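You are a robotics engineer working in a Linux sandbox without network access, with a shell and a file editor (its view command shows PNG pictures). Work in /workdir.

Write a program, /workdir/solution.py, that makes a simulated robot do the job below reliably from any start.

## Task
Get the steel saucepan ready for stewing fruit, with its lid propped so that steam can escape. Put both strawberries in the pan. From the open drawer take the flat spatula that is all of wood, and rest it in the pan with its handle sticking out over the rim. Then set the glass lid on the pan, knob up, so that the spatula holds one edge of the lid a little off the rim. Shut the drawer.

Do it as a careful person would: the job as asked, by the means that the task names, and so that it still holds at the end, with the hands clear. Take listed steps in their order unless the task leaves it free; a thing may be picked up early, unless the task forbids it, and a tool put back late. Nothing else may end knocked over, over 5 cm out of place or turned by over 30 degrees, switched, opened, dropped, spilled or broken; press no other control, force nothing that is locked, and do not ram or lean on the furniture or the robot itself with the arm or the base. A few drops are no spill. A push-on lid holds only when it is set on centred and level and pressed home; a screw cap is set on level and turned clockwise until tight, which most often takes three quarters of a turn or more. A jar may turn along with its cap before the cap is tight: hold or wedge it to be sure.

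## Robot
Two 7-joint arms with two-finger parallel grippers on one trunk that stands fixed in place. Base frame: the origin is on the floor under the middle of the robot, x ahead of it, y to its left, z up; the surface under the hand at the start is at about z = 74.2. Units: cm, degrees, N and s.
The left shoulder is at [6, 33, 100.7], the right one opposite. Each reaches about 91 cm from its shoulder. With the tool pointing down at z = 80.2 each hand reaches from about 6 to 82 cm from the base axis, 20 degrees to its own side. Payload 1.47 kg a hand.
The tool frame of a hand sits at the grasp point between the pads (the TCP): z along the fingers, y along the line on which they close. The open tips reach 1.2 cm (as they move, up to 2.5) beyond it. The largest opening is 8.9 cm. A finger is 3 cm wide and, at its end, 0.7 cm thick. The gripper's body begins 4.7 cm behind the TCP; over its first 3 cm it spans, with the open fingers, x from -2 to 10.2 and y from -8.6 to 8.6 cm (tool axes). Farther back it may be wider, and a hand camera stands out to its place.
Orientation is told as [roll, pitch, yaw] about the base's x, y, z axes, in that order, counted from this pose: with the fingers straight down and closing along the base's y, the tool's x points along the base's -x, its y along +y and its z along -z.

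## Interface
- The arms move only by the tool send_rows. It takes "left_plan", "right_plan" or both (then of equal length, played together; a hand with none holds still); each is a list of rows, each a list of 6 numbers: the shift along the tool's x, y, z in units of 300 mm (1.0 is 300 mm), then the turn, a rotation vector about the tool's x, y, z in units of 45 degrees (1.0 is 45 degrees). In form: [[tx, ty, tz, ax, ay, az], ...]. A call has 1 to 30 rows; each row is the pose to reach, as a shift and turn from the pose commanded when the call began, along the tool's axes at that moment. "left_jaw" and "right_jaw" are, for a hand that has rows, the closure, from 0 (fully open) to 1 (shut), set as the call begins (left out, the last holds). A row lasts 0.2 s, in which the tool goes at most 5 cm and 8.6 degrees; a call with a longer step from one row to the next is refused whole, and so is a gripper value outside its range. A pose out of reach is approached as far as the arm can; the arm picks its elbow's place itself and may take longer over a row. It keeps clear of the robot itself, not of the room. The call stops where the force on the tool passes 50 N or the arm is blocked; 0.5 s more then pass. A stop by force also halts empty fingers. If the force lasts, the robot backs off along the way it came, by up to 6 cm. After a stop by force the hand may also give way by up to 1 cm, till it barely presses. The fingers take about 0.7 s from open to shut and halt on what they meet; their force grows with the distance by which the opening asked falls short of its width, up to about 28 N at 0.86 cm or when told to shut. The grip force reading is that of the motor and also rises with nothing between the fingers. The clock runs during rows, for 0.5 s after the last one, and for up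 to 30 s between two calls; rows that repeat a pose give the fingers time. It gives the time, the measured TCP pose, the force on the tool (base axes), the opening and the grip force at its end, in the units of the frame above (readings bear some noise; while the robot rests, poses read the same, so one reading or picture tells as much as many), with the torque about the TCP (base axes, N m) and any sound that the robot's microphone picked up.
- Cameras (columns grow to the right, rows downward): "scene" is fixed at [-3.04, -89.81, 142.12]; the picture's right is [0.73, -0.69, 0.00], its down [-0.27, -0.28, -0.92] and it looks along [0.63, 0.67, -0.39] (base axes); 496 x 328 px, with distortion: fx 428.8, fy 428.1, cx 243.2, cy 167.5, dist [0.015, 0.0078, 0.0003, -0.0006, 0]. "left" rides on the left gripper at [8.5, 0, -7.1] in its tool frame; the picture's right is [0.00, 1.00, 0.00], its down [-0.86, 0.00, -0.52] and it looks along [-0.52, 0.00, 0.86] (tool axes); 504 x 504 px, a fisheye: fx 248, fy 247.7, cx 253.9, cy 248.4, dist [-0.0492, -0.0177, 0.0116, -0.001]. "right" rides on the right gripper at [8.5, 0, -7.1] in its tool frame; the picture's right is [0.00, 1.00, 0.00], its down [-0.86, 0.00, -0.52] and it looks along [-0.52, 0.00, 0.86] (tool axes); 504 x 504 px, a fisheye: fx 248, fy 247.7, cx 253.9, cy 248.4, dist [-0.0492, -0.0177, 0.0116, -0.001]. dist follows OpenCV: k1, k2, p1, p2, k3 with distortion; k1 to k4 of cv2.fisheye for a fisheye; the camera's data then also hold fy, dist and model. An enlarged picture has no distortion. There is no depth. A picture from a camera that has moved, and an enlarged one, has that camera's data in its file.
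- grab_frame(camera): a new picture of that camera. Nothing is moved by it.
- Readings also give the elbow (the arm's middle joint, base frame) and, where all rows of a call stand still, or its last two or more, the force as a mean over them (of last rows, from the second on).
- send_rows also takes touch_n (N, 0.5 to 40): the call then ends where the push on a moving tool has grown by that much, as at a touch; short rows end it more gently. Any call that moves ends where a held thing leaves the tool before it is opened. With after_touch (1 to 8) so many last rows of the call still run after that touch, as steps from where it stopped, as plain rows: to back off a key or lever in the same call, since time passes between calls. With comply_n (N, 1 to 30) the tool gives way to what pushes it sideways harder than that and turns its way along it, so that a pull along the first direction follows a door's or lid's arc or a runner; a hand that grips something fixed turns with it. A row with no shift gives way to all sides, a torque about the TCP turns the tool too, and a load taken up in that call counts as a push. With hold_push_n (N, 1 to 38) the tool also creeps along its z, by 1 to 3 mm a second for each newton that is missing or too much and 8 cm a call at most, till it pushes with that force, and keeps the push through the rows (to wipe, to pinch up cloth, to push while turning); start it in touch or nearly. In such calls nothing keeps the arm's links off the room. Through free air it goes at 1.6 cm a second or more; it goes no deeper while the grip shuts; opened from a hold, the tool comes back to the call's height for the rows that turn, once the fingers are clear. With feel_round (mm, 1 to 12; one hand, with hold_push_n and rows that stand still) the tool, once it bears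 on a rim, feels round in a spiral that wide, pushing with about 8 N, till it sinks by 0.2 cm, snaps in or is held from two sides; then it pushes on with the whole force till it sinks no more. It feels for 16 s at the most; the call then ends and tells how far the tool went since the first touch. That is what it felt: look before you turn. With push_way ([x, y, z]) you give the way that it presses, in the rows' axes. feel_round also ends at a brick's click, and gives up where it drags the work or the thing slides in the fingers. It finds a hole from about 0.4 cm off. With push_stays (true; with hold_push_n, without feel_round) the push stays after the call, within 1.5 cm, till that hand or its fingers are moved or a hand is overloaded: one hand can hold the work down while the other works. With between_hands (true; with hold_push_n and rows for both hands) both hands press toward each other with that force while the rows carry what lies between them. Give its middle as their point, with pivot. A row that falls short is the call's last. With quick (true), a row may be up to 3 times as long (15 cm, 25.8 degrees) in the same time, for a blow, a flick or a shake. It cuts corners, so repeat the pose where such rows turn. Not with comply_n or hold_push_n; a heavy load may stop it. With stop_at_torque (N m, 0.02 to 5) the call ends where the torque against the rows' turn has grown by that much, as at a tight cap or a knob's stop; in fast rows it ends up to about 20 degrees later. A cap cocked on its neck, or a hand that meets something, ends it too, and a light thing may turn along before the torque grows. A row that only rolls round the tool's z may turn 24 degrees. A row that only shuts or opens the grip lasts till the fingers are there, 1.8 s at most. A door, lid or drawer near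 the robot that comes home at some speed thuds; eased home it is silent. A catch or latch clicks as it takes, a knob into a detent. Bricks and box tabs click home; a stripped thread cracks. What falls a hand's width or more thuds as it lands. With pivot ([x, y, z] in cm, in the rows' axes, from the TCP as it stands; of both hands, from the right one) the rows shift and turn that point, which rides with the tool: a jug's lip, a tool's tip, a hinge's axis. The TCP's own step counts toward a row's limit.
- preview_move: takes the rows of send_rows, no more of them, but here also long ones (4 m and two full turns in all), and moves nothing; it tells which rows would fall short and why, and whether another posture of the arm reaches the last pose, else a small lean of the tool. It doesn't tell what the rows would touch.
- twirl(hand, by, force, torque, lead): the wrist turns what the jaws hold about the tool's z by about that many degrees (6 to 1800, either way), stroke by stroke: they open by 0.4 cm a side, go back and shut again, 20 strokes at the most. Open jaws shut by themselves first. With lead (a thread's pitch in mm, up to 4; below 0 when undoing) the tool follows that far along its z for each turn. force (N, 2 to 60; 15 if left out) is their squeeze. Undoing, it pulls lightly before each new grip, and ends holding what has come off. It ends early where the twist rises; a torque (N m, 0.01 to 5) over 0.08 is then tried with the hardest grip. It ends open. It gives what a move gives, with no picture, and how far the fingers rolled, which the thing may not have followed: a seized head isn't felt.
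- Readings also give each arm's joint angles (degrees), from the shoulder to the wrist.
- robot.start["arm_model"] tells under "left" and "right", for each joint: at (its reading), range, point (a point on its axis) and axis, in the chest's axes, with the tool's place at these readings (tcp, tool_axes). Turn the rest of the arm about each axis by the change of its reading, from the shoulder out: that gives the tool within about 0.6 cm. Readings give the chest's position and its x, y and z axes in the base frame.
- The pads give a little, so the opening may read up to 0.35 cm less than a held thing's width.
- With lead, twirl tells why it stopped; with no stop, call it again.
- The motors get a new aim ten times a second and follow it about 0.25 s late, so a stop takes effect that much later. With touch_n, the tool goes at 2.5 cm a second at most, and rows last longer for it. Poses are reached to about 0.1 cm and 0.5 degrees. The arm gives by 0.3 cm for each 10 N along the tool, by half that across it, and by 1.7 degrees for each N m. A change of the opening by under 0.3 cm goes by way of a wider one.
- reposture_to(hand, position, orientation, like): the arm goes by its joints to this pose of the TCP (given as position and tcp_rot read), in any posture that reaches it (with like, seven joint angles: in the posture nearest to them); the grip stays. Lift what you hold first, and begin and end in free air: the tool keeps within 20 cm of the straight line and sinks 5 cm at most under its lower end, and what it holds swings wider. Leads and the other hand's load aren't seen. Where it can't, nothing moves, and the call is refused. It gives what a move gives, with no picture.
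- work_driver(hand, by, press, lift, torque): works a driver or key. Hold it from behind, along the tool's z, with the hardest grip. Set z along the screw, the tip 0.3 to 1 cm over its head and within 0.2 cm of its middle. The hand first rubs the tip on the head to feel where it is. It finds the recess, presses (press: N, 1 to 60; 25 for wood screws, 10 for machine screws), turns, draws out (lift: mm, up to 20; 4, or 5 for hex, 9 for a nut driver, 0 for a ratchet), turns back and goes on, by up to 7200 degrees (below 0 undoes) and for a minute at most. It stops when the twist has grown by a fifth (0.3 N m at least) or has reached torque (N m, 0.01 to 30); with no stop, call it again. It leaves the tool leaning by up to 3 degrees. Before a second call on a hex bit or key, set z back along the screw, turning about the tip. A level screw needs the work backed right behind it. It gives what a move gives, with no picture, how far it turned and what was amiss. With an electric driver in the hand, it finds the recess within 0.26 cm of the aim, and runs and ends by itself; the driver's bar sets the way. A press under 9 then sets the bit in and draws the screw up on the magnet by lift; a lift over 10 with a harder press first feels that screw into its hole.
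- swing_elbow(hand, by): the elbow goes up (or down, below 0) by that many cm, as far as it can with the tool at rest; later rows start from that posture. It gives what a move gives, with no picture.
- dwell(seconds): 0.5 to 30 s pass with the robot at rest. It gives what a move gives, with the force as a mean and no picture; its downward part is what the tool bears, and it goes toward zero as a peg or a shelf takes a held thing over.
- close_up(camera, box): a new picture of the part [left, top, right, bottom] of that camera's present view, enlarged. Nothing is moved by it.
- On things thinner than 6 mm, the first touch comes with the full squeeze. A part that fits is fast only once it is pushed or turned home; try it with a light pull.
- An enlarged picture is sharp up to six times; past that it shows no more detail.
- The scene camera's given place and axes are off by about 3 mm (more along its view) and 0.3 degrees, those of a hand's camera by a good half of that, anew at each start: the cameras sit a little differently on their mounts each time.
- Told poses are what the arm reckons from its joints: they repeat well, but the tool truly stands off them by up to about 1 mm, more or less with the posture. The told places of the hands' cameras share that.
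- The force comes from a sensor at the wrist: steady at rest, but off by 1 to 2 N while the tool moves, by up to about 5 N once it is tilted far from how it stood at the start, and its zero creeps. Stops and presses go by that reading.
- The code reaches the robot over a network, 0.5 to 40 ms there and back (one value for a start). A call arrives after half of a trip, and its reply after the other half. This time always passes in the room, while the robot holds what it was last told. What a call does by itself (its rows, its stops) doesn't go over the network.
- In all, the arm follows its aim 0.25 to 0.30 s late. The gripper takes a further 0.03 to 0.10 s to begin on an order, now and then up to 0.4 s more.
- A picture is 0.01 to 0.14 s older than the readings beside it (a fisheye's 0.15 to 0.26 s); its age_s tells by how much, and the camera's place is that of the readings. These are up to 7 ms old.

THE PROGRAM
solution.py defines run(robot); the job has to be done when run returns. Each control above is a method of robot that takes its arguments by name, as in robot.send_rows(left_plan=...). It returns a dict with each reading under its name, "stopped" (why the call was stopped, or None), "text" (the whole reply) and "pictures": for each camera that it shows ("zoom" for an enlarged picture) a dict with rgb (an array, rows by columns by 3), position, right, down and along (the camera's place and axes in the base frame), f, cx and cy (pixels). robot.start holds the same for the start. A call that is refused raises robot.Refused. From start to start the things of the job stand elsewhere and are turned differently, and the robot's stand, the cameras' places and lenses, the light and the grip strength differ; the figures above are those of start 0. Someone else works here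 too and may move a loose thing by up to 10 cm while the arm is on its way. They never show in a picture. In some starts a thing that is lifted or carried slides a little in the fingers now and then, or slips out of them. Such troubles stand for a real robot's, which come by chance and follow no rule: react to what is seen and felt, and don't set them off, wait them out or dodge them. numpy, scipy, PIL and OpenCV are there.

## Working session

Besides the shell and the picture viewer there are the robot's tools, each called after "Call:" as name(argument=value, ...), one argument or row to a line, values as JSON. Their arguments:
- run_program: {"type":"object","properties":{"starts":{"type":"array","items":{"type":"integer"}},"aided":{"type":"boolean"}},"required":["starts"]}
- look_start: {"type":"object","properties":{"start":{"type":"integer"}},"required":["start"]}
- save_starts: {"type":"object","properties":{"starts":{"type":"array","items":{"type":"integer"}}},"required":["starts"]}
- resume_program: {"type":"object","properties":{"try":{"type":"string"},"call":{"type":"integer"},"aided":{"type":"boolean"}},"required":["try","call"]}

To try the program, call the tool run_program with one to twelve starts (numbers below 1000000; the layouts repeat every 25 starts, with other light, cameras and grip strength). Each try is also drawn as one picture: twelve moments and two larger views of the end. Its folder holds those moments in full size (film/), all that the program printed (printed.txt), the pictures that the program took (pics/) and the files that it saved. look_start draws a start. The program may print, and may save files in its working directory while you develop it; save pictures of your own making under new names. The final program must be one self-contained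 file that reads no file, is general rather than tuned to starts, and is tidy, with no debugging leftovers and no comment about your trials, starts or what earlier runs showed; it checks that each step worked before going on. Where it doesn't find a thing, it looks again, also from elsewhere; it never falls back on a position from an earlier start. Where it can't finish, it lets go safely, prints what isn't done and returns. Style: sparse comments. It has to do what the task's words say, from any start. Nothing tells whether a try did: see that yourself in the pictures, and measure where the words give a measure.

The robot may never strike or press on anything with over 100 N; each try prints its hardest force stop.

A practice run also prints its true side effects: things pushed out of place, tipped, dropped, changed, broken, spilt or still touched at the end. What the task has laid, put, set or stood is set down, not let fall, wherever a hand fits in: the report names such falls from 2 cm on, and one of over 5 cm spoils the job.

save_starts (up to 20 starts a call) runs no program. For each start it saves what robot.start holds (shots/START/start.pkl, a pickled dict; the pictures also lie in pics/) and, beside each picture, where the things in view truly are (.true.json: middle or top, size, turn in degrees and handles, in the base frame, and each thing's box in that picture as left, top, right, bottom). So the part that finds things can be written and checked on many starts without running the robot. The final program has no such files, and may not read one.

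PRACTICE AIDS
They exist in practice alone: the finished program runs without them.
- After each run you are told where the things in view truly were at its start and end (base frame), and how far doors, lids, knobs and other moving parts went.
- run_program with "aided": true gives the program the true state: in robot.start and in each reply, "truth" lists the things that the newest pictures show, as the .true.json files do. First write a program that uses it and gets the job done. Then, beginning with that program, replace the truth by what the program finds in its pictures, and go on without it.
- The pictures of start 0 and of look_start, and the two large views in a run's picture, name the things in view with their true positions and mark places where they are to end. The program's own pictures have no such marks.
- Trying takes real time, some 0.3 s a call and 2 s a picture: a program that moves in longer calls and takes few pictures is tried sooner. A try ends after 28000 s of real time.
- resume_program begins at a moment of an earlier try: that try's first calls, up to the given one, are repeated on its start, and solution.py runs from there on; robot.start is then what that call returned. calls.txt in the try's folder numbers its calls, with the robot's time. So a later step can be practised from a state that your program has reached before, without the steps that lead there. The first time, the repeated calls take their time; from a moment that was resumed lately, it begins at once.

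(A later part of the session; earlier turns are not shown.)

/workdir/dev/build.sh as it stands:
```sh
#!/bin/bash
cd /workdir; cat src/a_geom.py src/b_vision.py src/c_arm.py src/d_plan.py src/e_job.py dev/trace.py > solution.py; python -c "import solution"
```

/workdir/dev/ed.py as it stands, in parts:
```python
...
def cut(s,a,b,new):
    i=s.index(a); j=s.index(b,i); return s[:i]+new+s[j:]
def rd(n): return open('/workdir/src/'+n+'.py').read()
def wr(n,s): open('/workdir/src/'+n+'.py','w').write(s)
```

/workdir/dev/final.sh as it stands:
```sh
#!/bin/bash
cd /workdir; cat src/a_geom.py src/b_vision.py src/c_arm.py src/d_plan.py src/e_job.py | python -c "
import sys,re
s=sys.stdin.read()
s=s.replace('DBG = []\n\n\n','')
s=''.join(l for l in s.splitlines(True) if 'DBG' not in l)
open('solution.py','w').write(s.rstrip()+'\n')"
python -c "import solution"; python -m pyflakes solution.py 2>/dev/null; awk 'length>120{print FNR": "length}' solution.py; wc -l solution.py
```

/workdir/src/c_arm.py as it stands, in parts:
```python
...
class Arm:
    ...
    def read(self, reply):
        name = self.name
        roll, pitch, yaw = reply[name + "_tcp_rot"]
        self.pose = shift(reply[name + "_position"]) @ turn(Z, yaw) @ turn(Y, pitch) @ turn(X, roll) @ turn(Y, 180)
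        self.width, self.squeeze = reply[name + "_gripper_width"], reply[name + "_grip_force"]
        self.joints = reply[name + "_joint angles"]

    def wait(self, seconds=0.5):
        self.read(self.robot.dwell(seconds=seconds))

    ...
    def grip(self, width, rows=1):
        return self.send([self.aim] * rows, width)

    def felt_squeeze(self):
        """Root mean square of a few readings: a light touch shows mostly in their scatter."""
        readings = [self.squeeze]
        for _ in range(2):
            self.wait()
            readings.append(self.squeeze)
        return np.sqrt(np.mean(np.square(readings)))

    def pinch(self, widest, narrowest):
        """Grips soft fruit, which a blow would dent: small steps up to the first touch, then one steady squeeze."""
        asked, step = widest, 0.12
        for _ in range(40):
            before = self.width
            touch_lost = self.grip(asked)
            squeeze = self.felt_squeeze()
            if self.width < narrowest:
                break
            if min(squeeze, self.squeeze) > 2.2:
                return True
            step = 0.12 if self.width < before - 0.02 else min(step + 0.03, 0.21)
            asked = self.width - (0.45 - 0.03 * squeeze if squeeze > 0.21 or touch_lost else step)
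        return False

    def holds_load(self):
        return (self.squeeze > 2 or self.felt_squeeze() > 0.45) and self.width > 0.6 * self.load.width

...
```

```bash
cd /workdir; cat src/e_job.py
```

```text
# ---------------------------------------------------------------- the job

class Job:
    """Each step looks at how things stand, makes one attempt, and raises Trouble unless it sees that it is done."""

    def __init__(self, robot):
        self.robot, self.room = robot, Room()
        self.arms = self.left, self.right = Arm(robot, "left", self.room), Arm(robot, "right", self.room)
        self.left.partner, self.right.partner = self.right, self.left
        self.sweeps = self.relays = 0
        self.spatula_lifted = False
        self.pan_view = None

    def complete(self, step):
        for _ in range(ATTEMPTS):
            try:
                step()
                return True
            except (Trouble, self.robot.Refused) as trouble:
                print(f"{step.__name__}: {trouble}")
                self.recover()
        return False

    def recover(self):
        """Puts back what the hands hold and lifts them clear."""
        for arm in self.arms:
            with suppress(Trouble, self.robot.Refused):
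                self.lift_clear(arm)
                if arm.load:
                    first, *rest = arm.load.way_back
                    arm.travel(first)
                    arm.feel(*rest, shift(-0.3 * Z) @ rest[-1], force=2)
                    arm.let_go(arm.width + 1.3)
                    self.lift_clear(arm)

    def lift_clear(self, arm):
        if arm.squeeze > 1 and not arm.load:
            arm.let_go(arm.width + 1.0)
        if self.room.front is not None and arm.clearance(arm.aim[None], arm.points())[0] < 3:
            arm.withdraw()

    # ------------------------------------------------------------ looking round

    def sweep(self):
        """Views of the whole counter and drawer from high above them, each time from other places."""
        ahead, aside = ((0, 0), (6, -7), (-5, 7))[self.sweeps % 3]
        self.sweeps += 1
        views = []
        if self.room.front is not None:
            for arm in self.arms:
                arm.park()
        for arm in self.arms:
            for x, y, lean in ((43, 14, 32), (56, 42, 30)):
                arm.move(tool_pose(vec(x + ahead, (y + aside) * arm.side, COUNTER_TOP + 30), 0, lean), width=0.5)
                views.append(arm.look())
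            arm.move(arm.parking_pose())
        return views

    def survey(self):
        room = self.room
        first_views = []
        if self.sweeps == 0:
            first_views = [arm.look() for arm in self.arms]
            for arm in sorted(self.arms, key=lambda arm: -arm.side * arm.aim[1, 3]):
                arm.move(shift(vec(40, 36 * arm.side, COUNTER_TOP + 31) - place_of(arm.aim)) @ arm.aim)
            for arm in self.arms:
                arm.face_forward()
        views = self.sweep()
        room.edge = needed(find_counter_edge(first_views + views), "the counter is not in sight")
        room.front, room.end = needed(find_drawer(first_views + views, room.edge), "the drawer is not in sight")
        room.clutter = Clutter(views, room)
        room.lid = needed(find_flat_lid(views, counter_grid(room, 0.7)), "the lid is not in sight")
        pan = needed(find_pan(views, counter_grid(room, 0.7)), "the pan is not in sight")
        room.pan, room.pan_handle = pan, needed(find_pan_handle(views, pan), "the pan's handle is not in sight")
        room.berries = find_all_berries(views, room)

    def relocate_pan(self, arm, view):
        """Finds the pan anew, if need be from elsewhere. Gives how far it is from where it was thought to be."""
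        room, views = self.room, []
        pan = find_pan([view], level_grid(room.pan, 1.4, 0.7))
        for swing in (40, -40, 0):
            if pan is None or len(views) < 2 and norm(pan - room.pan) > 1.3:
                views.append(arm.look_down_on(room.pan, swing))
                pan = find_pan(views, level_grid(room.pan, 14, 0.7))
        moved = needed(pan, "the pan is not in sight") - room.pan
        if norm(moved) > 1.3:
            room.pan_handle = needed(find_pan_handle(views, pan), "the pan's handle is not in sight")
            room.berries = [berry + moved * room.in_pan(berry) for berry in room.berries]
        room.pan = pan
        return norm(moved)

    # ------------------------------------------------------------ strawberries

    def put_berries_in(self):
        room = self.room
        for _ in range(3 * BERRY_COUNT):
            if len(room.berries) < BERRY_COUNT:
                arm = min(self.arms, key=lambda arm: norm(room.pan - arm.shoulder))
                views = self.sweep() + [arm.look_down_on(room.pan)]
                self.relocate_pan(arm, views[-1])
                room.berries = find_all_berries(views, room)
                if len(room.berries) < BERRY_COUNT:
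                    raise Trouble("a strawberry is not in sight")
            loose = [berry for berry in room.berries if not room.in_pan(berry)]
            if not loose:
                return
            self.move_berry(min(loose, key=lambda berry: norm(berry - self.left.shoulder)))
        raise Trouble("the strawberries do not stay in the pan")

    def move_berry(self, berry):
        """Puts it in the pan, or within reach of the other arm if that one gets deeper into the pan."""
        room = self.room
        others = [other for other in room.berries if other is not berry]
        arm = min(self.arms, key=lambda arm: norm(berry - arm.shoulder))
        arm.partner.park()
        view, room.berries = arm.look_down_on(berry), others
        berry, axis = needed(self.berry_near(view, berry), "the strawberry is gone")
        spatula_side = self.right.bearing(room.pan) + 180
        grips = {arm: plan_berry_grasp(arm, berry, axis)[2] for arm in self.arms}
        takers = [arm for arm in self.arms if grips[arm] < max(POOR_GRIP, grips[arm.partner])]
        releases = {arm: plan_berry_release(arm, 1.3 * Z, 3.9, spatula_side) for arm in self.arms}
        falls = {arm: max(release[1], 1.5) + 0.45 * (arm not in takers) + norm(berry - arm.shoulder) / 1000
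                 for arm, release in releases.items() if release}
        if not takers or not falls:
            raise Trouble("a strawberry or the pan is out of reach")
        putter = min(falls, key=falls.get)
        arm = putter if putter in takers else putter.partner
        with room.assuming(berries=others + [berry]):
            arm.partner.park()
        held = self.take_berry(arm, berry, axis)
        width = arm.width + 0.8
        way = None if arm is putter or self.relays >= 2 * BERRY_COUNT else plan_berry_relay(arm, held, axis, width)
        if way is None:
            for tolerance in (0.3, 0.7, 1.0, 1.3):
                way, _ = needed(plan_berry_release(arm, held, width, spatula_side), "the pan is out of reach")
                arm.travel(way[-1])
                if self.relocate_pan(arm, arm.look()) < tolerance:
                    break
            else:
                raise Trouble("the pan's place is not certain")
        else:
            self.relays += 1
        self.set_berry_down(arm, way, width)

    def set_berry_down(self, arm, way, width):
        room, spot = self.room, place_of(way[0])
        arm.travel(way[-1])
        if arm.feel(way[1], force=3) and not arm.is_at(way[1], 1.0):
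            raise Trouble("something is in the strawberry's way")
        arm.feel(way[0], force=1.5, speed=1.2)
        arm.let_go(width)
        arm.move(way[-1], speed=8)
        view = arm.look_down_on(room.pan if room.in_pan(spot) else spot)
        if room.in_pan(spot):
            self.relocate_pan(arm, view)
        room.berries = ([middle for middle, _ in find_berries(view, room) if norm((middle - spot)[:2]) < 14]
                        + [other for other in room.berries if norm((other - spot)[:2]) > 14])
        if len(room.berries) != BERRY_COUNT:
            room.berries = []

    def berry_near(self, view, spot):
        """Middle and axis of the loose berry that is nearest to the spot and not accounted for, or None."""
        loose = [(middle, axis) for middle, axis in find_berries(view, self.room)
                 if norm(middle - spot) < 13 and not self.room.in_pan(middle)
                 and all(norm(middle - other) > 2 for other in self.room.berries)]
        return min(loose, key=lambda found: norm(found[0] - spot), default=None)

    def take_berry(self, arm, berry, axis):
        """Gives the berry's place in the tool frame."""
        room = self.room
        for leeway in (1.0, 1.2, 1.4, 1.7, 2.0, 2.0):
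            pose, width, _ = plan_berry_grasp(arm, berry, axis)
            hover = backed_off(needed(pose, "no grip on the strawberry"), [7], 0.8)[0]
            with room.assuming(berries=room.berries + [berry]):
                arm.travel(hover, width)
            found = self.berry_near(arm.look(), berry)
            if found and norm(found[0] - berry) < 1.2 and abs(sin(found[1] - axis)) <= leeway ** 2 / 4:
                berry, pose = found[0], shift(found[0] - berry) @ pose
                arm.feel(*backed_off(pose, (5, 0), 0.8), force=2.5)
                found = self.berry_near(arm.look(), berry)
                if found and norm(found[0] - berry) < leeway and arm.is_at(pose, 0.5) and arm.pinch(4.3, 2.2):
                    held = apply(inverse(arm.aim), berry[None])[0]
                    arm.load = Load(held + 1.7 * np.array([X, -X, Z]), arm.width, backed_off(arm.aim, (4, 0), 0.8))
                    arm.back_off(4, 0.8)
                    return held
                arm.grip(width)
                arm.move(backed_off(pose, [7], 0.8)[0], speed=8)
                found = None
            berry, axis = found or needed(self.berry_near(arm.look_down_on(berry), berry), "the strawberry is gone")
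        raise Trouble("the strawberry could not be gripped")

    # ------------------------------------------------------------ spatula

    def watch_pan(self):
        """The left hand's view of the pan, from the side of the right hand's work."""
        pan = self.room.pan
        self.left.aim_camera(pan + 9 * Z, self.right.bearing(pan) + 90, 33, 25)
        return self.left.look()

    def check_load(self, outline, points, grip):
        """Looks at the right hand's load over the pan. Gives the grip as it is now."""
        arm = self.right
        views = without_bright_colours([arm.look(), self.left.look()])
        if not pan_looks_the_same(self.pan_view, views[1], self.room.pan):
            raise Trouble("the pan has been moved")
        grip = find_grip(views, outline, arm.pose, grip)
        arm.load.points = apply(inverse(grip), points)
        return grip

    def look_for_spatula(self, spot, fallen):
        """One view serves while it lies flat; after a fall it takes three."""
        room, arm = self.room, self.right
        height = COUNTER_TOP if spot[0] > room.edge and spot[2] > COUNTER_UNDERSIDE else DRAWER_FLOOR
        views = []
        for side in (0, 1, -1) if fallen else (0,):
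            if height == COUNTER_TOP:
                views.append(arm.look_down_on(spot, 90 * side))
            else:
                place = vec(room.edge - 17 + 5 * abs(side), spot[1] + 8 * side, COUNTER_TOP + 10 + 4 * fallen)
                arm.travel(tool_pose(place, 0, 12 - 12 * abs(side)), 2.6)
                views.append(arm.look())
        flat = find_flat_spatula(views, room, spot, height)
        stray = find_stray_spatula(views, spot, height) if fallen else None
        return flat if stray is None or flat is not None and ends_of(stray)[:, 2].max() < height + 2.2 else stray

    def locate_spatula(self, near, fallen):
        """Looks where it was last, then along the drawer and along the counter."""
        room = self.room
        spots = [vec(room.edge + depth, room.end + beside, COUNTER_TOP)
                 for depth, beside in ((-9, 13), (-9, 33), (-9, 53), (12, 13), (12, -12), (12, 38))]
        if near is not None:
            spots = [near] + sorted(spots, key=lambda spot: norm((spot - near)[:2]))
        for spot in spots:
            with suppress(Trouble):
                return needed(self.look_for_spatula(spot, fallen), "not there")
        raise Trouble("the spatula is not in sight")

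    def spatula_rests(self):
        room, arm = self.room, self.right
        views = [arm.look_down_on(room.pan, 40), self.watch_pan()]
        self.relocate_pan(arm, views[0])
        room.spatula, self.pan_view = find_resting_spatula(views, room.pan), views[1]
        return room.spatula is not None

    def rest_spatula(self):
        room, arm = self.room, self.right
        fallen = self.spatula_lifted
        if fallen and self.spatula_rests():
            return
        self.pan_view = self.watch_pan()
        spatula = self.locate_spatula(arm.load_left_at if fallen else None, fallen)
        for _ in range(3):
            grip = self.take_spatula(spatula, fallen)
            way, cost = plan_spatula_rest(arm, grip)
            will_do = cost < 10 or way is not None and surface_under(spatula) == COUNTER_TOP
            pose = None if will_do else plan_spatula_regrip(arm, grip)
            if pose is None and way is not None:
                break
            self.lay_spatula_down(needed(pose, "no room to change the grip on the spatula"))
            spatula, fallen = self.locate_spatula(arm.load_left_at, False), False
        else:
            raise Trouble("no grip on the spatula reaches the pan")
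        for _ in range(4):
            arm.travel(way[-1])
            before, grip = grip, self.check_load(spatula_outline(0.45), spatula_points(), grip)
            if alike(before, grip, 0.7, 2):
                break
            way = needed(plan_spatula_rest(arm, grip)[0], "the spatula no longer reaches the pan")
        arm.travel(way[-1])
        arm.move(way[2], speed=7)
        arm.feel(way[1], shift(-1.5 * Z) @ way[0], force=1.5, speed=1.5)
        if not arm.is_at(way[0], 3.0, 10):
            raise Trouble("something is in the spatula's way")
        arm.let_go(3.0)
        room.spatula = arm.aim @ inverse(grip)
        arm.withdraw()
        if not self.spatula_rests():
            raise Trouble("the spatula does not rest in the pan")

    def take_spatula(self, spatula, fallen):
        """Gives the tool's pose in the spatula's frame."""
        leeway = 0.07
        for _ in range(6):
            grip = plan_spatula_grasp(self.right, spatula)
            if grip is None:
                self.slide_spatula(spatula)
            elif (gripped := self.close_on_spatula(spatula, grip, leeway)) is not None:
                return self.lift_spatula(gripped)
            else:
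                leeway += 0.04
            spatula = self.locate_spatula(place_of(spatula @ shift(SPATULA_LENGTH / 2 * X)), fallen)
        raise Trouble("the spatula could not be gripped")

    def close_on_spatula(self, spatula, grip, leeway):
        """Gives the pose in which it is gripped, or None if it is not where it was seen."""
        room, arm = self.room, self.right

        def sighting():
            now = find_spatula_again(arm.look(), room, spatula, leeway)
            return now if now is not None and alike(now @ grip, spatula @ grip, 1.2, 4) else None

        with room.assuming(spatula=spatula):
            arm.travel(backed_off(spatula @ grip, [7], 0.6)[0], 2.6)
        spatula = sighting()
        if spatula is None:
            return None
        deepest, near, high, hover = backed_off(spatula @ grip, (-0.6, 1.2, 5, 7), 0.6)
        if not arm.feel(high, near, force=2.5) and arm.feel(deepest, force=2.5, speed=1.2):
            arm.move(shift(0.08 * Z) @ arm.aim)
        if arm.is_at(spatula @ grip, 0.75) and sighting() is not None:
            arm.grip(0, 2)
            if 0.8 < arm.width < 2.2:
                return spatula
            arm.grip(2.6)
        arm.move(hover, speed=8)
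        return None

    def lift_spatula(self, spatula):
        arm = self.right
        grip = inverse(spatula) @ arm.aim
        if surface_under(spatula) == DRAWER_FLOOR:
            way = needed(plan_drawer_exit(arm, arm.aim, grip), "no way out of the drawer")
        else:
            way = list(backed_off(arm.aim, [4], 0.3))
        arm.load = Load(apply(inverse(grip), spatula_points()), arm.width, way[::-1] + [arm.aim])
        self.spatula_lifted = True
        arm.move(*way, speed=9)
        return grip

    def slide_spatula(self, spatula):
        """Draws it, under the shut fingertips, away from the drawer's wall and out from under the counter."""
        arm = self.right
        if surface_under(spatula) != DRAWER_FLOOR or not lies_flat(spatula):
            raise Trouble("no grip on the spatula")
        pose, by = needed(plan_spatula_slide(arm, spatula), "the spatula is out of reach")
        deepest, near, above = backed_off(pose, (-0.7, 1.2, 12))
        arm.travel(above, 0.5)
        arm.feel(near, force=2.5)
        if arm.feel(deepest, force=2.5, speed=1.5) and arm.is_at(pose, 0.5):
            stroke = interpolate([arm.aim, shift(by) @ arm.aim], 0.4, 2)
            arm.send([arm.aim] * 4 + list(stroke), hold_push_n=5, push_way=(-arm.aim[2, :3]).tolist())
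            arm.aim = arm.pose
        arm.back_off(above[2, 3] - arm.aim[2, 3], 0.5)

    def lay_spatula_down(self, pose):
        arm = self.right
        arm.travel(shift(4 * Z) @ pose)
        arm.feel(shift(-0.6 * Z) @ pose, force=2, speed=1.8)
        arm.let_go(2.8)
        arm.back_off(6, 0.5)

    # ------------------------------------------------------------ lid

    def lid_target(self):
        room = self.room
        shaft = apply(room.spatula, vec(np.arange(10, SPATULA_LENGTH, 0.2), 0, 0)) - room.pan
        return propped_lid(room.pan, azimuth_of(shaft[abs(norm(shaft[:, :2]) - PAN_INNER).argmin()]))

    def lid_is_propped(self):
        room, target = self.room, self.lid_target()
        with room.assuming(lid=target):
            views = [self.right.look_down_on(room.pan, 40), self.watch_pan()]
        room.lid, spatula = find_raised_lid(views, target), find_resting_spatula(views, room.pan)
        if room.lid is None or spatula is None:
            return False
        room.spatula = spatula
        return alike(room.lid, self.lid_target(), 1.3, 7)

    def locate_lid(self, near):
        room, arm = self.room, self.right
        for spot in (near, room.pan, near - 20 * Y):
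            views = [arm.look_down_on(spot, swing) for swing in (0, 90, -90)]
            lid = find_flat_lid(views, level_grid(spot, 32, 0.7))
            if lid is not None or (lid := find_stray_lid(views, spot)) is not None:
                return lid
        return needed(find_flat_lid(self.sweep(), counter_grid(room, 0.7)), "the lid is not in sight")

    def prop_lid(self):
        room, arm = self.room, self.right
        if room.lid is None:
            if self.lid_is_propped():
                return
            room.lid = self.locate_lid(arm.load_left_at)
            if not room.in_pan(place_of(room.lid)):
                room.spatula = None
        if room.spatula is None:
            self.rest_spatula()
        grip = self.take_lid()
        for _ in range(4):
            way = needed(plan_lid_rest(arm, grip, self.lid_target()), "the lid does not reach the pan")
            arm.travel(way[-1])
            before, grip = grip, self.check_load(lid_outline(0.25, 60), lid_points(), grip)
            if alike(before, grip, 0.3, 2):
                break
        arm.feel(*way[-2:0:-1], shift(-1.5 * Z) @ way[0], force=2.5, speed=1.5)
        if not arm.is_at(way[0], 2.0):
            raise Trouble("something is in the lid's way")
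        arm.let_go(6.0)
        room.lid = arm.aim @ inverse(grip)
        arm.withdraw()
        if not self.lid_is_propped():
            raise Trouble("the lid does not lie as it should")

    def take_lid(self):
        """Gives the tool's pose in the lid's frame."""
        room, arm = self.room, self.right

        def lid_stays(tolerance):
            if room.lid[2, 3] == COUNTER_TOP:
                seen = find_flat_lid([arm.look()], level_grid(place_of(room.lid), 1.4, 0.7))
            else:
                seen = find_raised_lid([arm.look(), self.left.look()], room.lid)
            if seen is None or not alike(seen @ grip, room.lid @ grip, tolerance, 8):
                return False
            room.lid = seen
            return True

        for _ in range(4):
            lid = room.lid
            with room.assuming(lid=None):
                grip = needed(plan_lid_grasp(arm, lid, self.lid_target()), "no grip on the lid")
            arm.travel(backed_off(room.lid @ grip, [7], 0.7)[0], 6.5)
            if lid_stays(1.2):
                high, pose, hover = backed_off(room.lid @ grip, (5, 0, 7), 0.7)
                arm.feel(high, pose, force=3)
                if arm.is_at(pose, 0.5) and lid_stays(0.7):
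                    arm.grip(0, 2)
                    if abs(arm.width - 2 * KNOB_RADIUS) < 0.5:
                        grip, room.lid = inverse(room.lid) @ pose, None
                        grip = grip @ shift(apply(inverse(grip), KNOB_HEIGHT * Z[None])[0] * Y)
                        arm.load = Load(apply(inverse(grip), lid_points()), arm.width, backed_off(pose, (3, 0), 0))
                        arm.back_off(3, 0)
                        return grip
                    arm.grip(6.5)
                arm.move(hover, speed=8)
            room.lid = self.locate_lid(place_of(room.lid))
        raise Trouble("the lid could not be gripped")

    # ------------------------------------------------------------ drawer

    def shut_drawer(self):
        room, arm = self.room, self.right
        y = np.clip(arm.shoulder[1] + 30, room.end + 10, room.end + DRAWER_WIDTH - 10)
        shut = room.edge + FRONT_SETBACK

        def fingertips_at(x):
            tips = vec(x, y, DRAWER_FRONT_TOP - 3.5)
            nearness = np.interp(x, (shut - 32, shut - 10), (0, 1))
            return tool_pose(tips, 0.5 * (1 - nearness) * arm.bearing(tips), 12 + 43 * nearness) @ shift(-2.5 * Z)

        self.left.park()
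        start = fingertips_at(room.front - 4.5)
        arm.travel(backed_off(start, [7], 0.3)[0], 0.5)
        if arm.feel(start, force=5):
            room.front -= 2
            raise Trouble("the hand met something in front of the drawer")
        if not arm.feel(*map(fingertips_at, np.linspace(room.front - 4, shut - 3, 8)), force=15):
            arm.feel(fingertips_at(shut + 1), force=5, speed=1.2)
        room.front = apply(arm.pose, hand_parts(0.5)[0])[:, 0].max()
        arm.back_off(8, 1)
        if room.front < shut - 1.0:
            raise Trouble("the drawer stopped short")


def run(robot):
    job = Job(robot)
    steps = [(job.survey, "finding the things"), (job.put_berries_in, "both strawberries in the pan"),
             (job.rest_spatula, "spatula resting in the pan"), (job.prop_lid, "lid propped on the spatula"),
             (job.shut_drawer, "drawer shut")]
    while steps and job.complete(steps[0][0]):
        steps.pop(0)
    if job.room.front is not None:
        for arm in job.arms:
            with suppress(Trouble, robot.Refused):
                arm.park()
    print("Not done: " + "; ".join(name for _, name in steps) if steps else "Done.")
```

```bash
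cd /workdir; cat src/d_plan.py; cat dev/pin2.py; cat dev/ed.py
```

```text
# ---------------------------------------------------------------- plans

POOR_GRIP = 20


def backed_off(poses, distances, slant=0.5):
    """The poses drawn back by each distance, between straight up (slant 0) and along the tool (1)."""
    way = unit((1 - slant) * Z - slant * poses[..., :3, 2])
    return np.stack([shift(distance * way) @ poses for distance in distances], axis=-3)


def lowest_tip(poses, width):
    corners = vec(*grid((-1.5, 1.5), (-width / 2 - 0.7, width / 2 + 0.7), [fingertip_reach(width)]))
    return apply(poses, corners)[..., 2].min(axis=-1)


def plan_berry_grasp(arm, berry, axis):
    """Grasp pose, opening and cost. The pads close across the berry, or else end to end: aslant it pops out."""
    swing, lean = grid(np.arange(-90, 91, 7.5), np.arange(0, 56, 5))
    azimuth = arm.bearing(berry) + swing
    poses = tool_pose(berry, azimuth, lean) @ shift(vec(lean / 70, 0, 0))
    too_deep = berry[2] - BERRY_RADIUS + 0.3 - lowest_tip(poses, 3.2)
    poses = poses @ shift(vec(0, 0, -too_deep / cos(lean)))
    outline = vec(*grid((-3, 0, 3), (-7.5, -3.5, 3.5, 7.5), [-3]))
    crowding = np.clip(1.5 - arm.room.room_at(apply(poses, outline)), 0, 4).sum(axis=1)
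    skew = np.interp(abs(wrap(2 * (azimuth - axis))) / 2,
                     (0, 15, 28, 38, 70, 80, 90), (0, 1.5, 7, 60, 60, 25, POOR_GRIP))
    cost = skew + abs(lean - 10) / 8 + abs(swing) * (1 + lean / 15) / 45 + crowding
    grasps = []
    for width, margin, squeezing_in in ((5.6, 0.8, 0), (4.8, 0.4, 8), (4.2, 0.0, 25)):
        best = arm.cheapest(backed_off(poses, (0, 2, 4.5, 8), 0.8), cost, hand_points(width), margin)
        if best is not None:
            grasps.append((poses[best], width, cost[best] + squeezing_in))
    return min(grasps, key=lambda grasp: grasp[2], default=(None, None, np.inf))


def blade_overlap(offset, azimuth):
    """How far a berry, at this offset from the pan's middle, is in the way of a spatula's blade."""
    beyond = -dot(offset, heading(azimuth))
    beside = abs(dot(offset, heading(azimuth + 90)))
    return np.clip(np.minimum(beyond - 0.6, 4.7 - beside), 0, None)


def plan_berry_release(arm, held, width, handle_azimuth):
    """Poses from the release of a berry, as low in the pan as the hand gets, back out of the pan."""
    pan = arm.room.pan
    swing, lean, ahead, beside, fall = grid(np.arange(-90, 91, 15), np.arange(0, 51, 5), np.arange(-6, 5.1, 1),
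                                            (-0.7, 0, 0.7), (0, 0.5, 1, 1.4, 1.8, 2.2, 2.6, 3, 3.5, 4.1))
    azimuth = arm.bearing(pan) + swing
    offset = ahead[:, None] * heading(azimuth) + beside[:, None] * heading(azimuth + 90)
    spot = pan * (1, 1, 0) + offset + vec(0, 0, PAN_FLOOR + BERRY_RADIUS + fall)
    cost = (5 * fall + 12 * np.clip(fall - 1.2, 0, None) + 2.5 * blade_overlap(offset, handle_azimuth)
            - 0.4 * dot(offset, heading(handle_azimuth)) + abs(swing) * (1 + lean / 15) / 60 + abs(lean - 12) / 20)
    for other in arm.room.berries:
        cost += 12 * np.clip(3.7 - norm((spot - other)[:, :2]), 0, None)
    ways = backed_off(tool_pose(spot, azimuth, lean) @ shift(-held), (0, 1.5, 3, 5, 7.5, 11), 0.3)
    ways[:, -1] = shift(-fall[:, None] * Z) @ ways[:, -1]
    points = np.vstack([hand_points(width), held + 1.5 * np.array([X, -X, Z, unit(Z - X)])])
    best = arm.cheapest(ways, cost, points, 0.45)
    return None if best is None else (ways[best], fall[best])


def plan_berry_relay(giver, held, axis, width):
    """Poses from setting a berry on bare counter, where the other arm can grip it well, back to above it."""
    room, taker = giver.room, giver.partner
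    depth, y, lean, swing = grid(np.arange(5, 24, 2), np.arange(-30, 31, 2),
                                 np.arange(0, 56, 5), np.arange(-60, 61, 20))
    spot = vec(room.edge + depth, y, COUNTER_TOP + BERRY_RADIUS)
    azimuth = giver.bearing(spot) + swing
    axis = axis + azimuth - azimuth_of(giver.aim[:3, 0])
    free = np.min([room.room_at(spot), room.level_gap(spot)] + [norm(spot - other) - 2 for other in room.berries], 0)
    cost = (np.clip(11 - free, 0, None) ** 2 / 4 + np.clip(norm(spot - taker.shoulder) - 60, 0, None) / 3
            + np.clip(9 - depth, 0, None) + abs(lean - np.degrees(np.arccos(-giver.aim[2, 2]))) / 15
            + abs(wrap(2 * (axis - taker.bearing(spot)))) / 30 + abs(swing) / 40)
    ways = backed_off(tool_pose(spot, azimuth, lean) @ shift(-held), (0, 1.2, 4, 7), 0.7)
    for _ in range(12):
        best = giver.cheapest(ways, cost, hand_points(width), 0.65)
        if best is None or plan_berry_grasp(taker, spot[best], axis[best])[2] < 0.7 * POOR_GRIP:
            return None if best is None else ways[best]
        cost += 50 * (norm(spot - spot[best]) < 3) * (swing == swing[best])
    return None


def spatula_grips():
    """Tool poses in the spatula's frame, and how much each is to be avoided."""
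    along, facing, lean = grid((9, 11, 13, 15, 17, 19, 21, 22.5, 24, 25.5, 27, 28), (180, 0), np.arange(0, 51, 5))
    grips = tool_pose(vec(along, 0, 0), facing, lean) @ shift(vec(np.minimum(lean / 15, 1.1), 0, 0))
    too_deep = 0.05 - SHAFT_RADIUS - lowest_tip(grips, 1.2)
    cost = lean / 12 + np.clip(along - 24, 0, None) / 3 + abs(along - 13) / 15
    return grips @ shift(vec(0, 0, -too_deep / cos(lean))), cost


def plan_spatula_rest(arm, grip):
    """Tool poses from the spatula's rest in the pan back to above it, and their cost."""
    room = arm.room
    azimuth = np.arange(0, 360, 10.0)
    rest = resting_spatula(room.pan, azimuth)
    on_rim = shift(17.5 * X)
    stages = [shift(rise * Z + out * heading(azimuth)) @ rest @ on_rim @ turn(Y, level) @ inverse(on_rim) @ grip
              for rise, out, level in ((0, 0, 0), (1.5, 0.3, 0), (3, 2, 10), (4.5, 3.5, 24))]
    ways = np.stack(stages, axis=1)
    cost = (arm.posture(ways[:, 0])[2] / 50) ** 2 + np.clip(30 - abs(wrap(azimuth - room.pan_handle)), 0, None) / 10
    for berry in room.berries:
        cost += 6 * blade_overlap(berry - room.pan, azimuth)
    if room.lid is not None:
        cost += np.clip(LID_RADIUS + 3 - norm(place_of(rest @ shift(SPATULA_LENGTH * X) - room.lid)[:, :2]), 0, 3) / 2
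    best = arm.cheapest(ways, cost, hand_points(3.0), 0.7)
    if best is None:
        return None, np.inf
    return ways[best], cost[best] + 2 * max(0, 2.5 - arm.slack(ways[best]).min())


def plan_drawer_exit(arm, start, grip, spare=0.0):
    """Way on which the held spatula leaves the drawer: lift, draw back, raise the near end, slip out."""
    room = arm.room
    ends = ends_of(start @ inverse(grip))
    near, far = ends[np.argsort(ends[:, 0])]
    hinge = unit(np.cross(Z, far - near))
    points = np.vstack([hand_points(1.2)[::2], apply(inverse(grip), spatula_points())])
    beside = np.clip(room.end + 13 - start[1, 3], 0, 3) * Y
    best, best_score = None, 0
    for back, lift, pitch in zip(*grid((-1.5, 0, 2, 4, 7, 10), (6, 7.5), (0, 14, 20, 28))):
        lifted = shift(2.5 * Z) @ start
        drawn = shift(3.5 * Z - back * X + beside) @ start
        raised = shift(far + lift * Z - back * X + beside) @ turn(hinge, pitch) @ shift(-far) @ start
        excess = max(0, apply(raised, points)[:, 0].max() - room.edge + 2.5)
        freed = shift(-excess * X + Z) @ raised
        out = shift((COUNTER_TOP + 3.5 - apply(freed, points)[:, 2].min()) * Z) @ freed
        route = [lifted, drawn, raised, freed, out]
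        way = interpolate(route, 1.5, 4.0)
        if arm.slack(way).min() > spare - 0.3:
            gaps = np.minimum(arm.clearance(way, points), 2.5)
            score = gaps.min() + 0.5 * gaps.mean() - pitch / 200
            if gaps.min() > 0.4 + spare and score > best_score:
                best, best_score = route, score
    return best


def plan_spatula_grasp(arm, spatula):
    """A grip that can be taken where the spatula lies; if possible, one that also serves for resting it."""
    in_drawer = spatula[2, 3] < DRAWER_WALL_TOP
    grips, cost = spatula_grips()
    ways = backed_off(spatula @ grips, (0.3, 2, 4, 7, 10), 0.6)
    usable = (arm.slack(ways) > 0).all(axis=1)
    usable[usable] = usable.any() and (arm.clearance(ways[usable], hand_points(2.6)) > 0.7).all(axis=1)
    grips, cost = grips[usable], cost[usable]
    cost += [min(plan_spatula_rest(arm, grip)[1], 9 if in_drawer else 90) for grip in grips]
    if in_drawer:
        cost += 30 * np.clip(abs(grips[:, 0, 2]) - 0.3, 0, None)
        cost += np.clip(apply(spatula @ grips, hand_points(1.2))[..., 0].max(axis=1) - arm.room.edge + 4, 0, None) / 2
    for grip in grips[np.argsort(cost)]:
        if not in_drawer or plan_drawer_exit(arm, spatula @ grip, grip, spare=0.45):
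            return grip
    return None


def plan_spatula_slide(arm, spatula):
    """Pose with the shut fingertips on the spatula, and the shift that makes room round it for a grip."""
    room = arm.room
    along, azimuth, lean, slant = grid(np.arange(2, 28.6, 0.5), (90, 75, 60, 45), (0, -6, -12), (0, 15, 30))
    spot = apply(spatula, vec(along, 0, np.interp(along, (4, 8), (0.1, SHAFT_RADIUS)) + sin(slant)))
    poses = tool_pose(spot, azimuth, lean, -slant) @ shift(-fingertip_reach(0) * Z)
    cost = abs(spot[:, 0] - room.edge + 12) + (90 - azimuth) / 10 - lean / 2 + slant + 20 * (along < 9)
    best = arm.cheapest(backed_off(poses, (0, 4, 8, 12)), cost, hand_points(0.5), 0.7)
    if best is None:
        return None
    outward = np.clip(ends_of(spatula)[:, 0].min() - room.front - 7, 0, 7)
    return poses[best], vec(-outward, np.clip(room.end + 13.2 - spot[best, 1], 0, 6), 0)


def plan_spatula_regrip(arm, grip):
    """Tool pose that lays the spatula on bare counter where it can be taken with a better grip."""
    room = arm.room
    grips, cost = spatula_grips()
    cost += [plan_spatula_rest(arm, better)[1] for better in grips]
    depth, y, swing = grid(np.arange(5, 26, 2), np.arange(-70, 71, 2), np.arange(-60, 61, 10))
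    middle = vec(room.edge + depth, y, COUNTER_TOP + SHAFT_RADIUS)
    spots = shift(middle) @ turn(Z, arm.bearing(middle) + 180 + swing) @ shift(-13 * X)
    outline = apply(spots, spatula_points()[::2])
    crowding = np.clip(2 - room.room_at(outline), 0, None).mean(axis=1)
    free = np.minimum(room.room_at(outline), room.level_gap(outline)).min(axis=1)
    spot_cost = abs(swing) / 5 + np.clip(6 - free, 0, None) + abs(depth - 12) / 8 + 40 * crowding
    usable = (room.level_gap(outline).min(axis=1) > 2) & (crowding < 0.3)
    spots, spot_cost = spots[usable], spot_cost[usable]
    for index in np.argsort(cost)[:40]:
        if np.isfinite(cost[index]) and len(spots):
            ways = np.concatenate([backed_off(spots @ g, (0.6, 7), 0.5) for g in (grip, grips[index])], axis=1)
            best = arm.cheapest(ways, spot_cost, hand_points(4.0), 0.7)
            if best is not None:
                return spots[best] @ grip
    return None


def lid_grip(azimuth, lean):
    """Tool pose on the knob, in the lid's frame."""
    grip = tool_pose(KNOB_HEIGHT * Z, azimuth, lean)
    too_deep = 3.3 - lowest_tip(grip, 2 * KNOB_RADIUS)
    return grip @ shift(vec(0, 0, -np.minimum(too_deep / cos(lean), 1.15)))


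def propped_lid(pan, azimuth):
    """Pose of the lid on the rim and on a spatula whose handle leaves the pan at the azimuth."""
    return shift(vec(pan[0], pan[1], RIM_TOP + 0.2) + 0.15 * heading(azimuth)) @ turn(heading(azimuth - 90), 6.5)


def plan_lid_rest(arm, grip, target):
    """Tool poses from the lid's rest back to above it. Its low edge dips in clear of the rim, then moves up to it."""
    swing = np.arange(-60, 61, 10.0)
    spin = arm.bearing(place_of(target)) + swing - azimuth_of(grip[:3, 0])
    uphill = -unit(target[:3, 2] * (1, 1, 0))
    ways = np.stack([shift(rise * Z + aside * uphill) @ target @ turn(Z, spin) @ grip
                     for rise, aside in ((0, 0), (0.15, 0), (0.6, 0.35), (2, 0.35), (5, 0.35))], axis=1)
    best = arm.cheapest(ways, abs(swing) / 20, hand_points(6.0), 1.0)
    return None if best is None else ways[best]


def plan_lid_grasp(arm, lid, target):
    """The most upright grip on the knob with which the lid can be both taken and set at the target."""
    swing = np.arange(-60, 61, 10.0)
    azimuth = arm.bearing(place_of(lid)) + swing - azimuth_of(lid[:3, 0])
    for spare in (1.5, 0.3):
        for lean in np.arange(10, 66, 5.0):
            rest = plan_lid_rest(arm, lid_grip(0, lean), target)
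            grips = lid_grip(azimuth, lean)
            ways = np.concatenate([backed_off(lid @ grips, (0, 7), 0.7), backed_off(lid @ grips, [4], 0)], axis=1)
            best = arm.cheapest(ways, abs(swing) / 20, hand_points(6.5), 1.0)
            if rest is not None and best is not None and arm.slack(np.vstack([rest, ways[best]])).min() > spare:
                return grips[best]
    return None


import re,glob,sys
for d in sorted(glob.glob('runs/'+sys.argv[1])):
    o=[]; w=None
    T={int(l.split()[0]):float(l.split()[1]) for l in open(d+'/calls.txt')}
    for l in open(d+'/trace.txt'):
        m=re.match(r'(\d+) t\d+ (\S+) ([lr]) .* w (\S+) (\S+) j',l)
        if not m: continue
        if 'pinch' in m[2]:
            f='' if float(m[5])<0.25 else '(%s)'%m[5]
            if m[2].endswith('pinch/grip'): o.append(' %s%s%s'%(m[4],f,'STOP' if 'left the' in l else ''))
            else: o.append(('>'+m[4] if m[4]!=w else '')+f)
            w=m[4]
        elif o: print(d.split('start')[1],''.join(o)); o=[]
def sub(s,a,b):
    assert a in s,a
    return s.replace(a,b)
def cut(s,a,b,new):
    i=s.index(a); j=s.index(b,i); return s[:i]+new+s[j:]
def rd(n): return open('/workdir/src/'+n+'.py').read()
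def wr(n,s): open('/workdir/src/'+n+'.py','w').write(s)
```

```bash
cd /workdir; cp src/c_arm.py dev/c_arm_before_tweak.py; python - <<'E'
exec(open('/workdir/dev/ed.py').read())
s=rd('c_arm')
s=cut(s,'    def felt_squeeze(self):','    def holds_load','''    def felt_squeeze(self):
        """Root mean square of a few readings, more when in doubt: a light touch shows mostly in their scatter."""
        squares = [self.squeeze ** 2]
        while len(squares) < 3 or len(squares) < 7 and 0.15 < np.sqrt(np.mean(squares)) < 0.3:
            self.wait()
            squares.append(self.squeeze ** 2)
        return np.sqrt(np.mean(squares))

    def pinch(self, widest, narrowest):
        """Grips soft fruit, which a blow would dent: small steps up to the first touch, then one steady squeeze."""
        asked, step = widest, 0.12
        for _ in range(40):
            before = self.width
            touched = self.grip(asked) or asked < before < self.width - 0.05
            squeeze = self.felt_squeeze()
            if self.width < narrowest:
                break
            if min(squeeze, self.squeeze) > 2.2:
                return True
            step = 0.12 if self.width < before - 0.02 else min(step + 0.03, 0.21)
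            asked = self.width - (0.45 - 0.03 * squeeze if squeeze > 0.21 or touched else step)
        return False

''')
wr('c_arm',s)
E
dev/build.sh; python dev/pin2.py '046*' | head -40
```

```text
70  4.36 4.25 4.16 4.03 3.96 3.89 3.8 3.73 3.64 3.53 3.4 3.28 3.53(0.8)>3.17(0.7)(1.0) 3.01(6.9)(6.4)(6.4)
70  4.32 4.19 4.09 4.09 4.09 3.96 3.89 3.76 3.67 3.56 3.44 3.31 3.24(1.8)(1.6)(1.9) 3.11(7.6)(7.5)(7.3)
72  4.29 4.29 4.29 4.08(0.3) 3.96 3.81 3.72 3.63 3.51 3.36 3.27(0.4)(0.7)(0.9) 3.12(6.6)(6.9)(7.1)
72  4.32 4.23 4.11 4.05 3.96 3.84 3.75 3.6 3.51 3.45 3.36(0.3)(1.1) 3.15(6.4)(6.3)(6.3)
74  4.32 4.23 4.11 4.05 3.93 3.84 3.75 3.6 3.48 3.39 3.27 3.48(1.7)>3.15 2.97(7.6)(7.4)(7.3)
74  4.29 4.2 4.08 3.96 3.84 3.75 3.63 3.57 3.48 3.36 3.27(1.0)(0.6)(0.8) 3.12(6.1)(6.0)(6.3)
75  4.27 4.15 4.03 3.96 3.84 3.77 3.67 3.55 3.48 3.41 3.41 3.41 3.29(0.8)(1.3)(0.8) 3.12(6.5)(5.8)(6.0)
75  4.32 4.25 4.08 4.01 3.96 3.79 3.65(0.3) 3.53 3.41 3.41 3.41 3.29(1.5)(1.3)(1.5) 3.17(7.5)(7.5)(7.9)
76  4.28 4.16 4.05 3.96 3.84 3.75 3.68 3.56 3.47 3.36 3.36(0.3)(0.4) 3.2(5.7)(5.1)(4.8)
76  4.32 4.21 4.12 4.05 3.91 3.8 3.68 3.61 3.47 3.4 3.31(0.8)(0.4)(0.3) 3.15(7.0)(6.4)(7.0)
77  4.31 4.16 4.05 3.96 3.87 3.76 3.67 3.61 3.61 3.61 3.48 3.41 3.32(0.6) 3.17(6.8)(7.3)(7.3)
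77  4.29(0.3) 4.29 4.29 4.07 3.96 3.87 3.81 3.67 3.52 3.41 3.32 3.23(0.4)(0.6) 3.08(8.2)(8.7)(9.1)
78  4.28 4.16 4.0 3.92 3.84 3.72 3.64 3.56 3.44 3.36 3.28(1.4)(1.2)(1.4) 3.12(5.7)(6.3)(5.2)
78  4.35 4.2 4.12 4.0 3.92 3.77 3.68 3.56 3.49 3.36 3.28(0.4)>3.32(0.3) 3.16(4.3)(5.1)(5.5)
79  4.32 4.24 4.12 3.96 3.84 3.76 3.68 3.56 3.44>3.4 3.36(0.3)(0.5)(0.7) 3.16(6.1)(6.7)(6.3)
79  4.28 4.16 4.08 4.0 3.84 3.76 3.64 3.52 3.36 3.32(0.5) 3.16(6.7)(6.3)(6.8)
80  4.32 4.2 4.04 3.92 3.84 3.68 3.52 3.44 3.28 3.24(0.4)(0.8)(0.4) 3.08(8.7)(8.6)(8.4)
80  4.28 4.16 4.08 4.0 3.88 3.8 3.68 3.52 3.44 3.36 3.32(1.3)(1.1)(0.8) 3.16(6.4)(6.7)(6.5)
82  4.27 4.2 4.13 4.13 4.13 3.92 3.74 3.67 3.57 3.46 3.36 3.33(0.6)(0.8)(0.9) 3.18(5.4)(5.5)(5.5)
82  4.27 4.17 4.17 4.17 3.99 3.92 3.74 3.67 3.57 3.46 3.33 3.25(0.4)(0.7) 3.08(7.3)(7.4)(7.3)
83  4.28 4.12 4.05 3.89 3.8 3.68 3.56 3.45 3.31(0.8)(0.3) 3.15(6.8)(6.8)(6.8)
83  4.28 4.16 4.05 3.91 3.8 3.73 3.61 3.47 3.36(0.3)(0.5)(0.4) 3.15(5.9)(6.1)(6.3)
93  4.35 4.23 4.11 3.99 3.87 3.81 3.69 3.6 3.51 3.39 3.33(1.2)(0.6)(1.6) 3.15(7.6)(7.1)(8.0)
93  4.35 4.23 4.11 4.05 3.96 3.84 3.75 3.69(0.3) 3.27 3.51(0.5)>3.21(1.1)(1.1) 3.03(7.3)(7.6)(7.6)
```

```bash
cd /workdir; dev/final.sh; grep -n -i "truth\|open(\|DBG\|trace\|pickle\|imwrite\|\.save" solution.py; md5sum solution.py; head -60 solution.py
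```

```text
1686 solution.py
78799c72fc45134264634d9f621f5b8b  solution.py
"""Strawberries into the saucepan, wooden spatula over its rim, lid propped on that, drawer shut.

Lengths are in cm and angles in degrees. A pose is a 4 x 4 matrix in the base frame.
"""
from contextlib import contextmanager, suppress
from copy import copy
from functools import lru_cache, partial
from itertools import combinations, product

import cv2
import numpy as np
from numpy.linalg import inv as inverse
from scipy import ndimage
from scipy.spatial.transform import Rotation

X, Y, Z = np.eye(3)
ATTEMPTS = 8

# Kitchen
COUNTER_TOP, COUNTER_UNDERSIDE = 91.0, 86.8
DRAWER_FLOOR, DRAWER_WALL_TOP, DRAWER_FRONT_TOP = 74.2, 83.5, 86.5
DRAWER_WIDTH, FRONT_THICKNESS, FRONT_SETBACK = 78.2, 2.1, 1.6

# Things
RIM_TOP, PAN_FLOOR = COUNTER_TOP + 9.25, COUNTER_TOP + 0.4
PAN_OUTER, PAN_INNER, PAN_HANDLE_END = 8.85, 8.25, 25.5
LID_RADIUS, LID_BAND_HEIGHT, KNOB_RADIUS, KNOB_HEIGHT = 9.0, 1.0, 2.05, 5.2
BERRY_COUNT, BERRY_RADIUS = 2, 1.55
SPATULA_LENGTH, SHAFT_RADIUS = 29.7, 0.55
SPATULA_OUTLINE = ((0, 0.5, 4.0, 5.5, 7.0, 8.0, 24.0, 27.5, 29.0, 29.7),
                   (2.3, 2.75, 2.8, 2.1, 0.8, 0.6, 0.6, 0.9, 0.85, 0.4))

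# Robot
OPENING = 8.87
UPPER_ARM, FOREARM = 29.77, 35.12
HAND_LENGTH, WRIST_OFFSET = 24.68, 7.62
CAMERA_PLACE, CLEAREST_SIGHT = np.array([8.5, 0, -7.1]), np.array([-0.225, 0, 0.974])


class Trouble(Exception):
    """A step did not go as planned."""


def needed(value, complaint):
    if value is None:
        raise Trouble(complaint)
    return value


# ---------------------------------------------------------------- geometry

def norm(v):
    return np.linalg.norm(v, axis=-1)


def unit(v):
    return v / (norm(v)[..., None] + 1e-9)


def dot(a, b):
```

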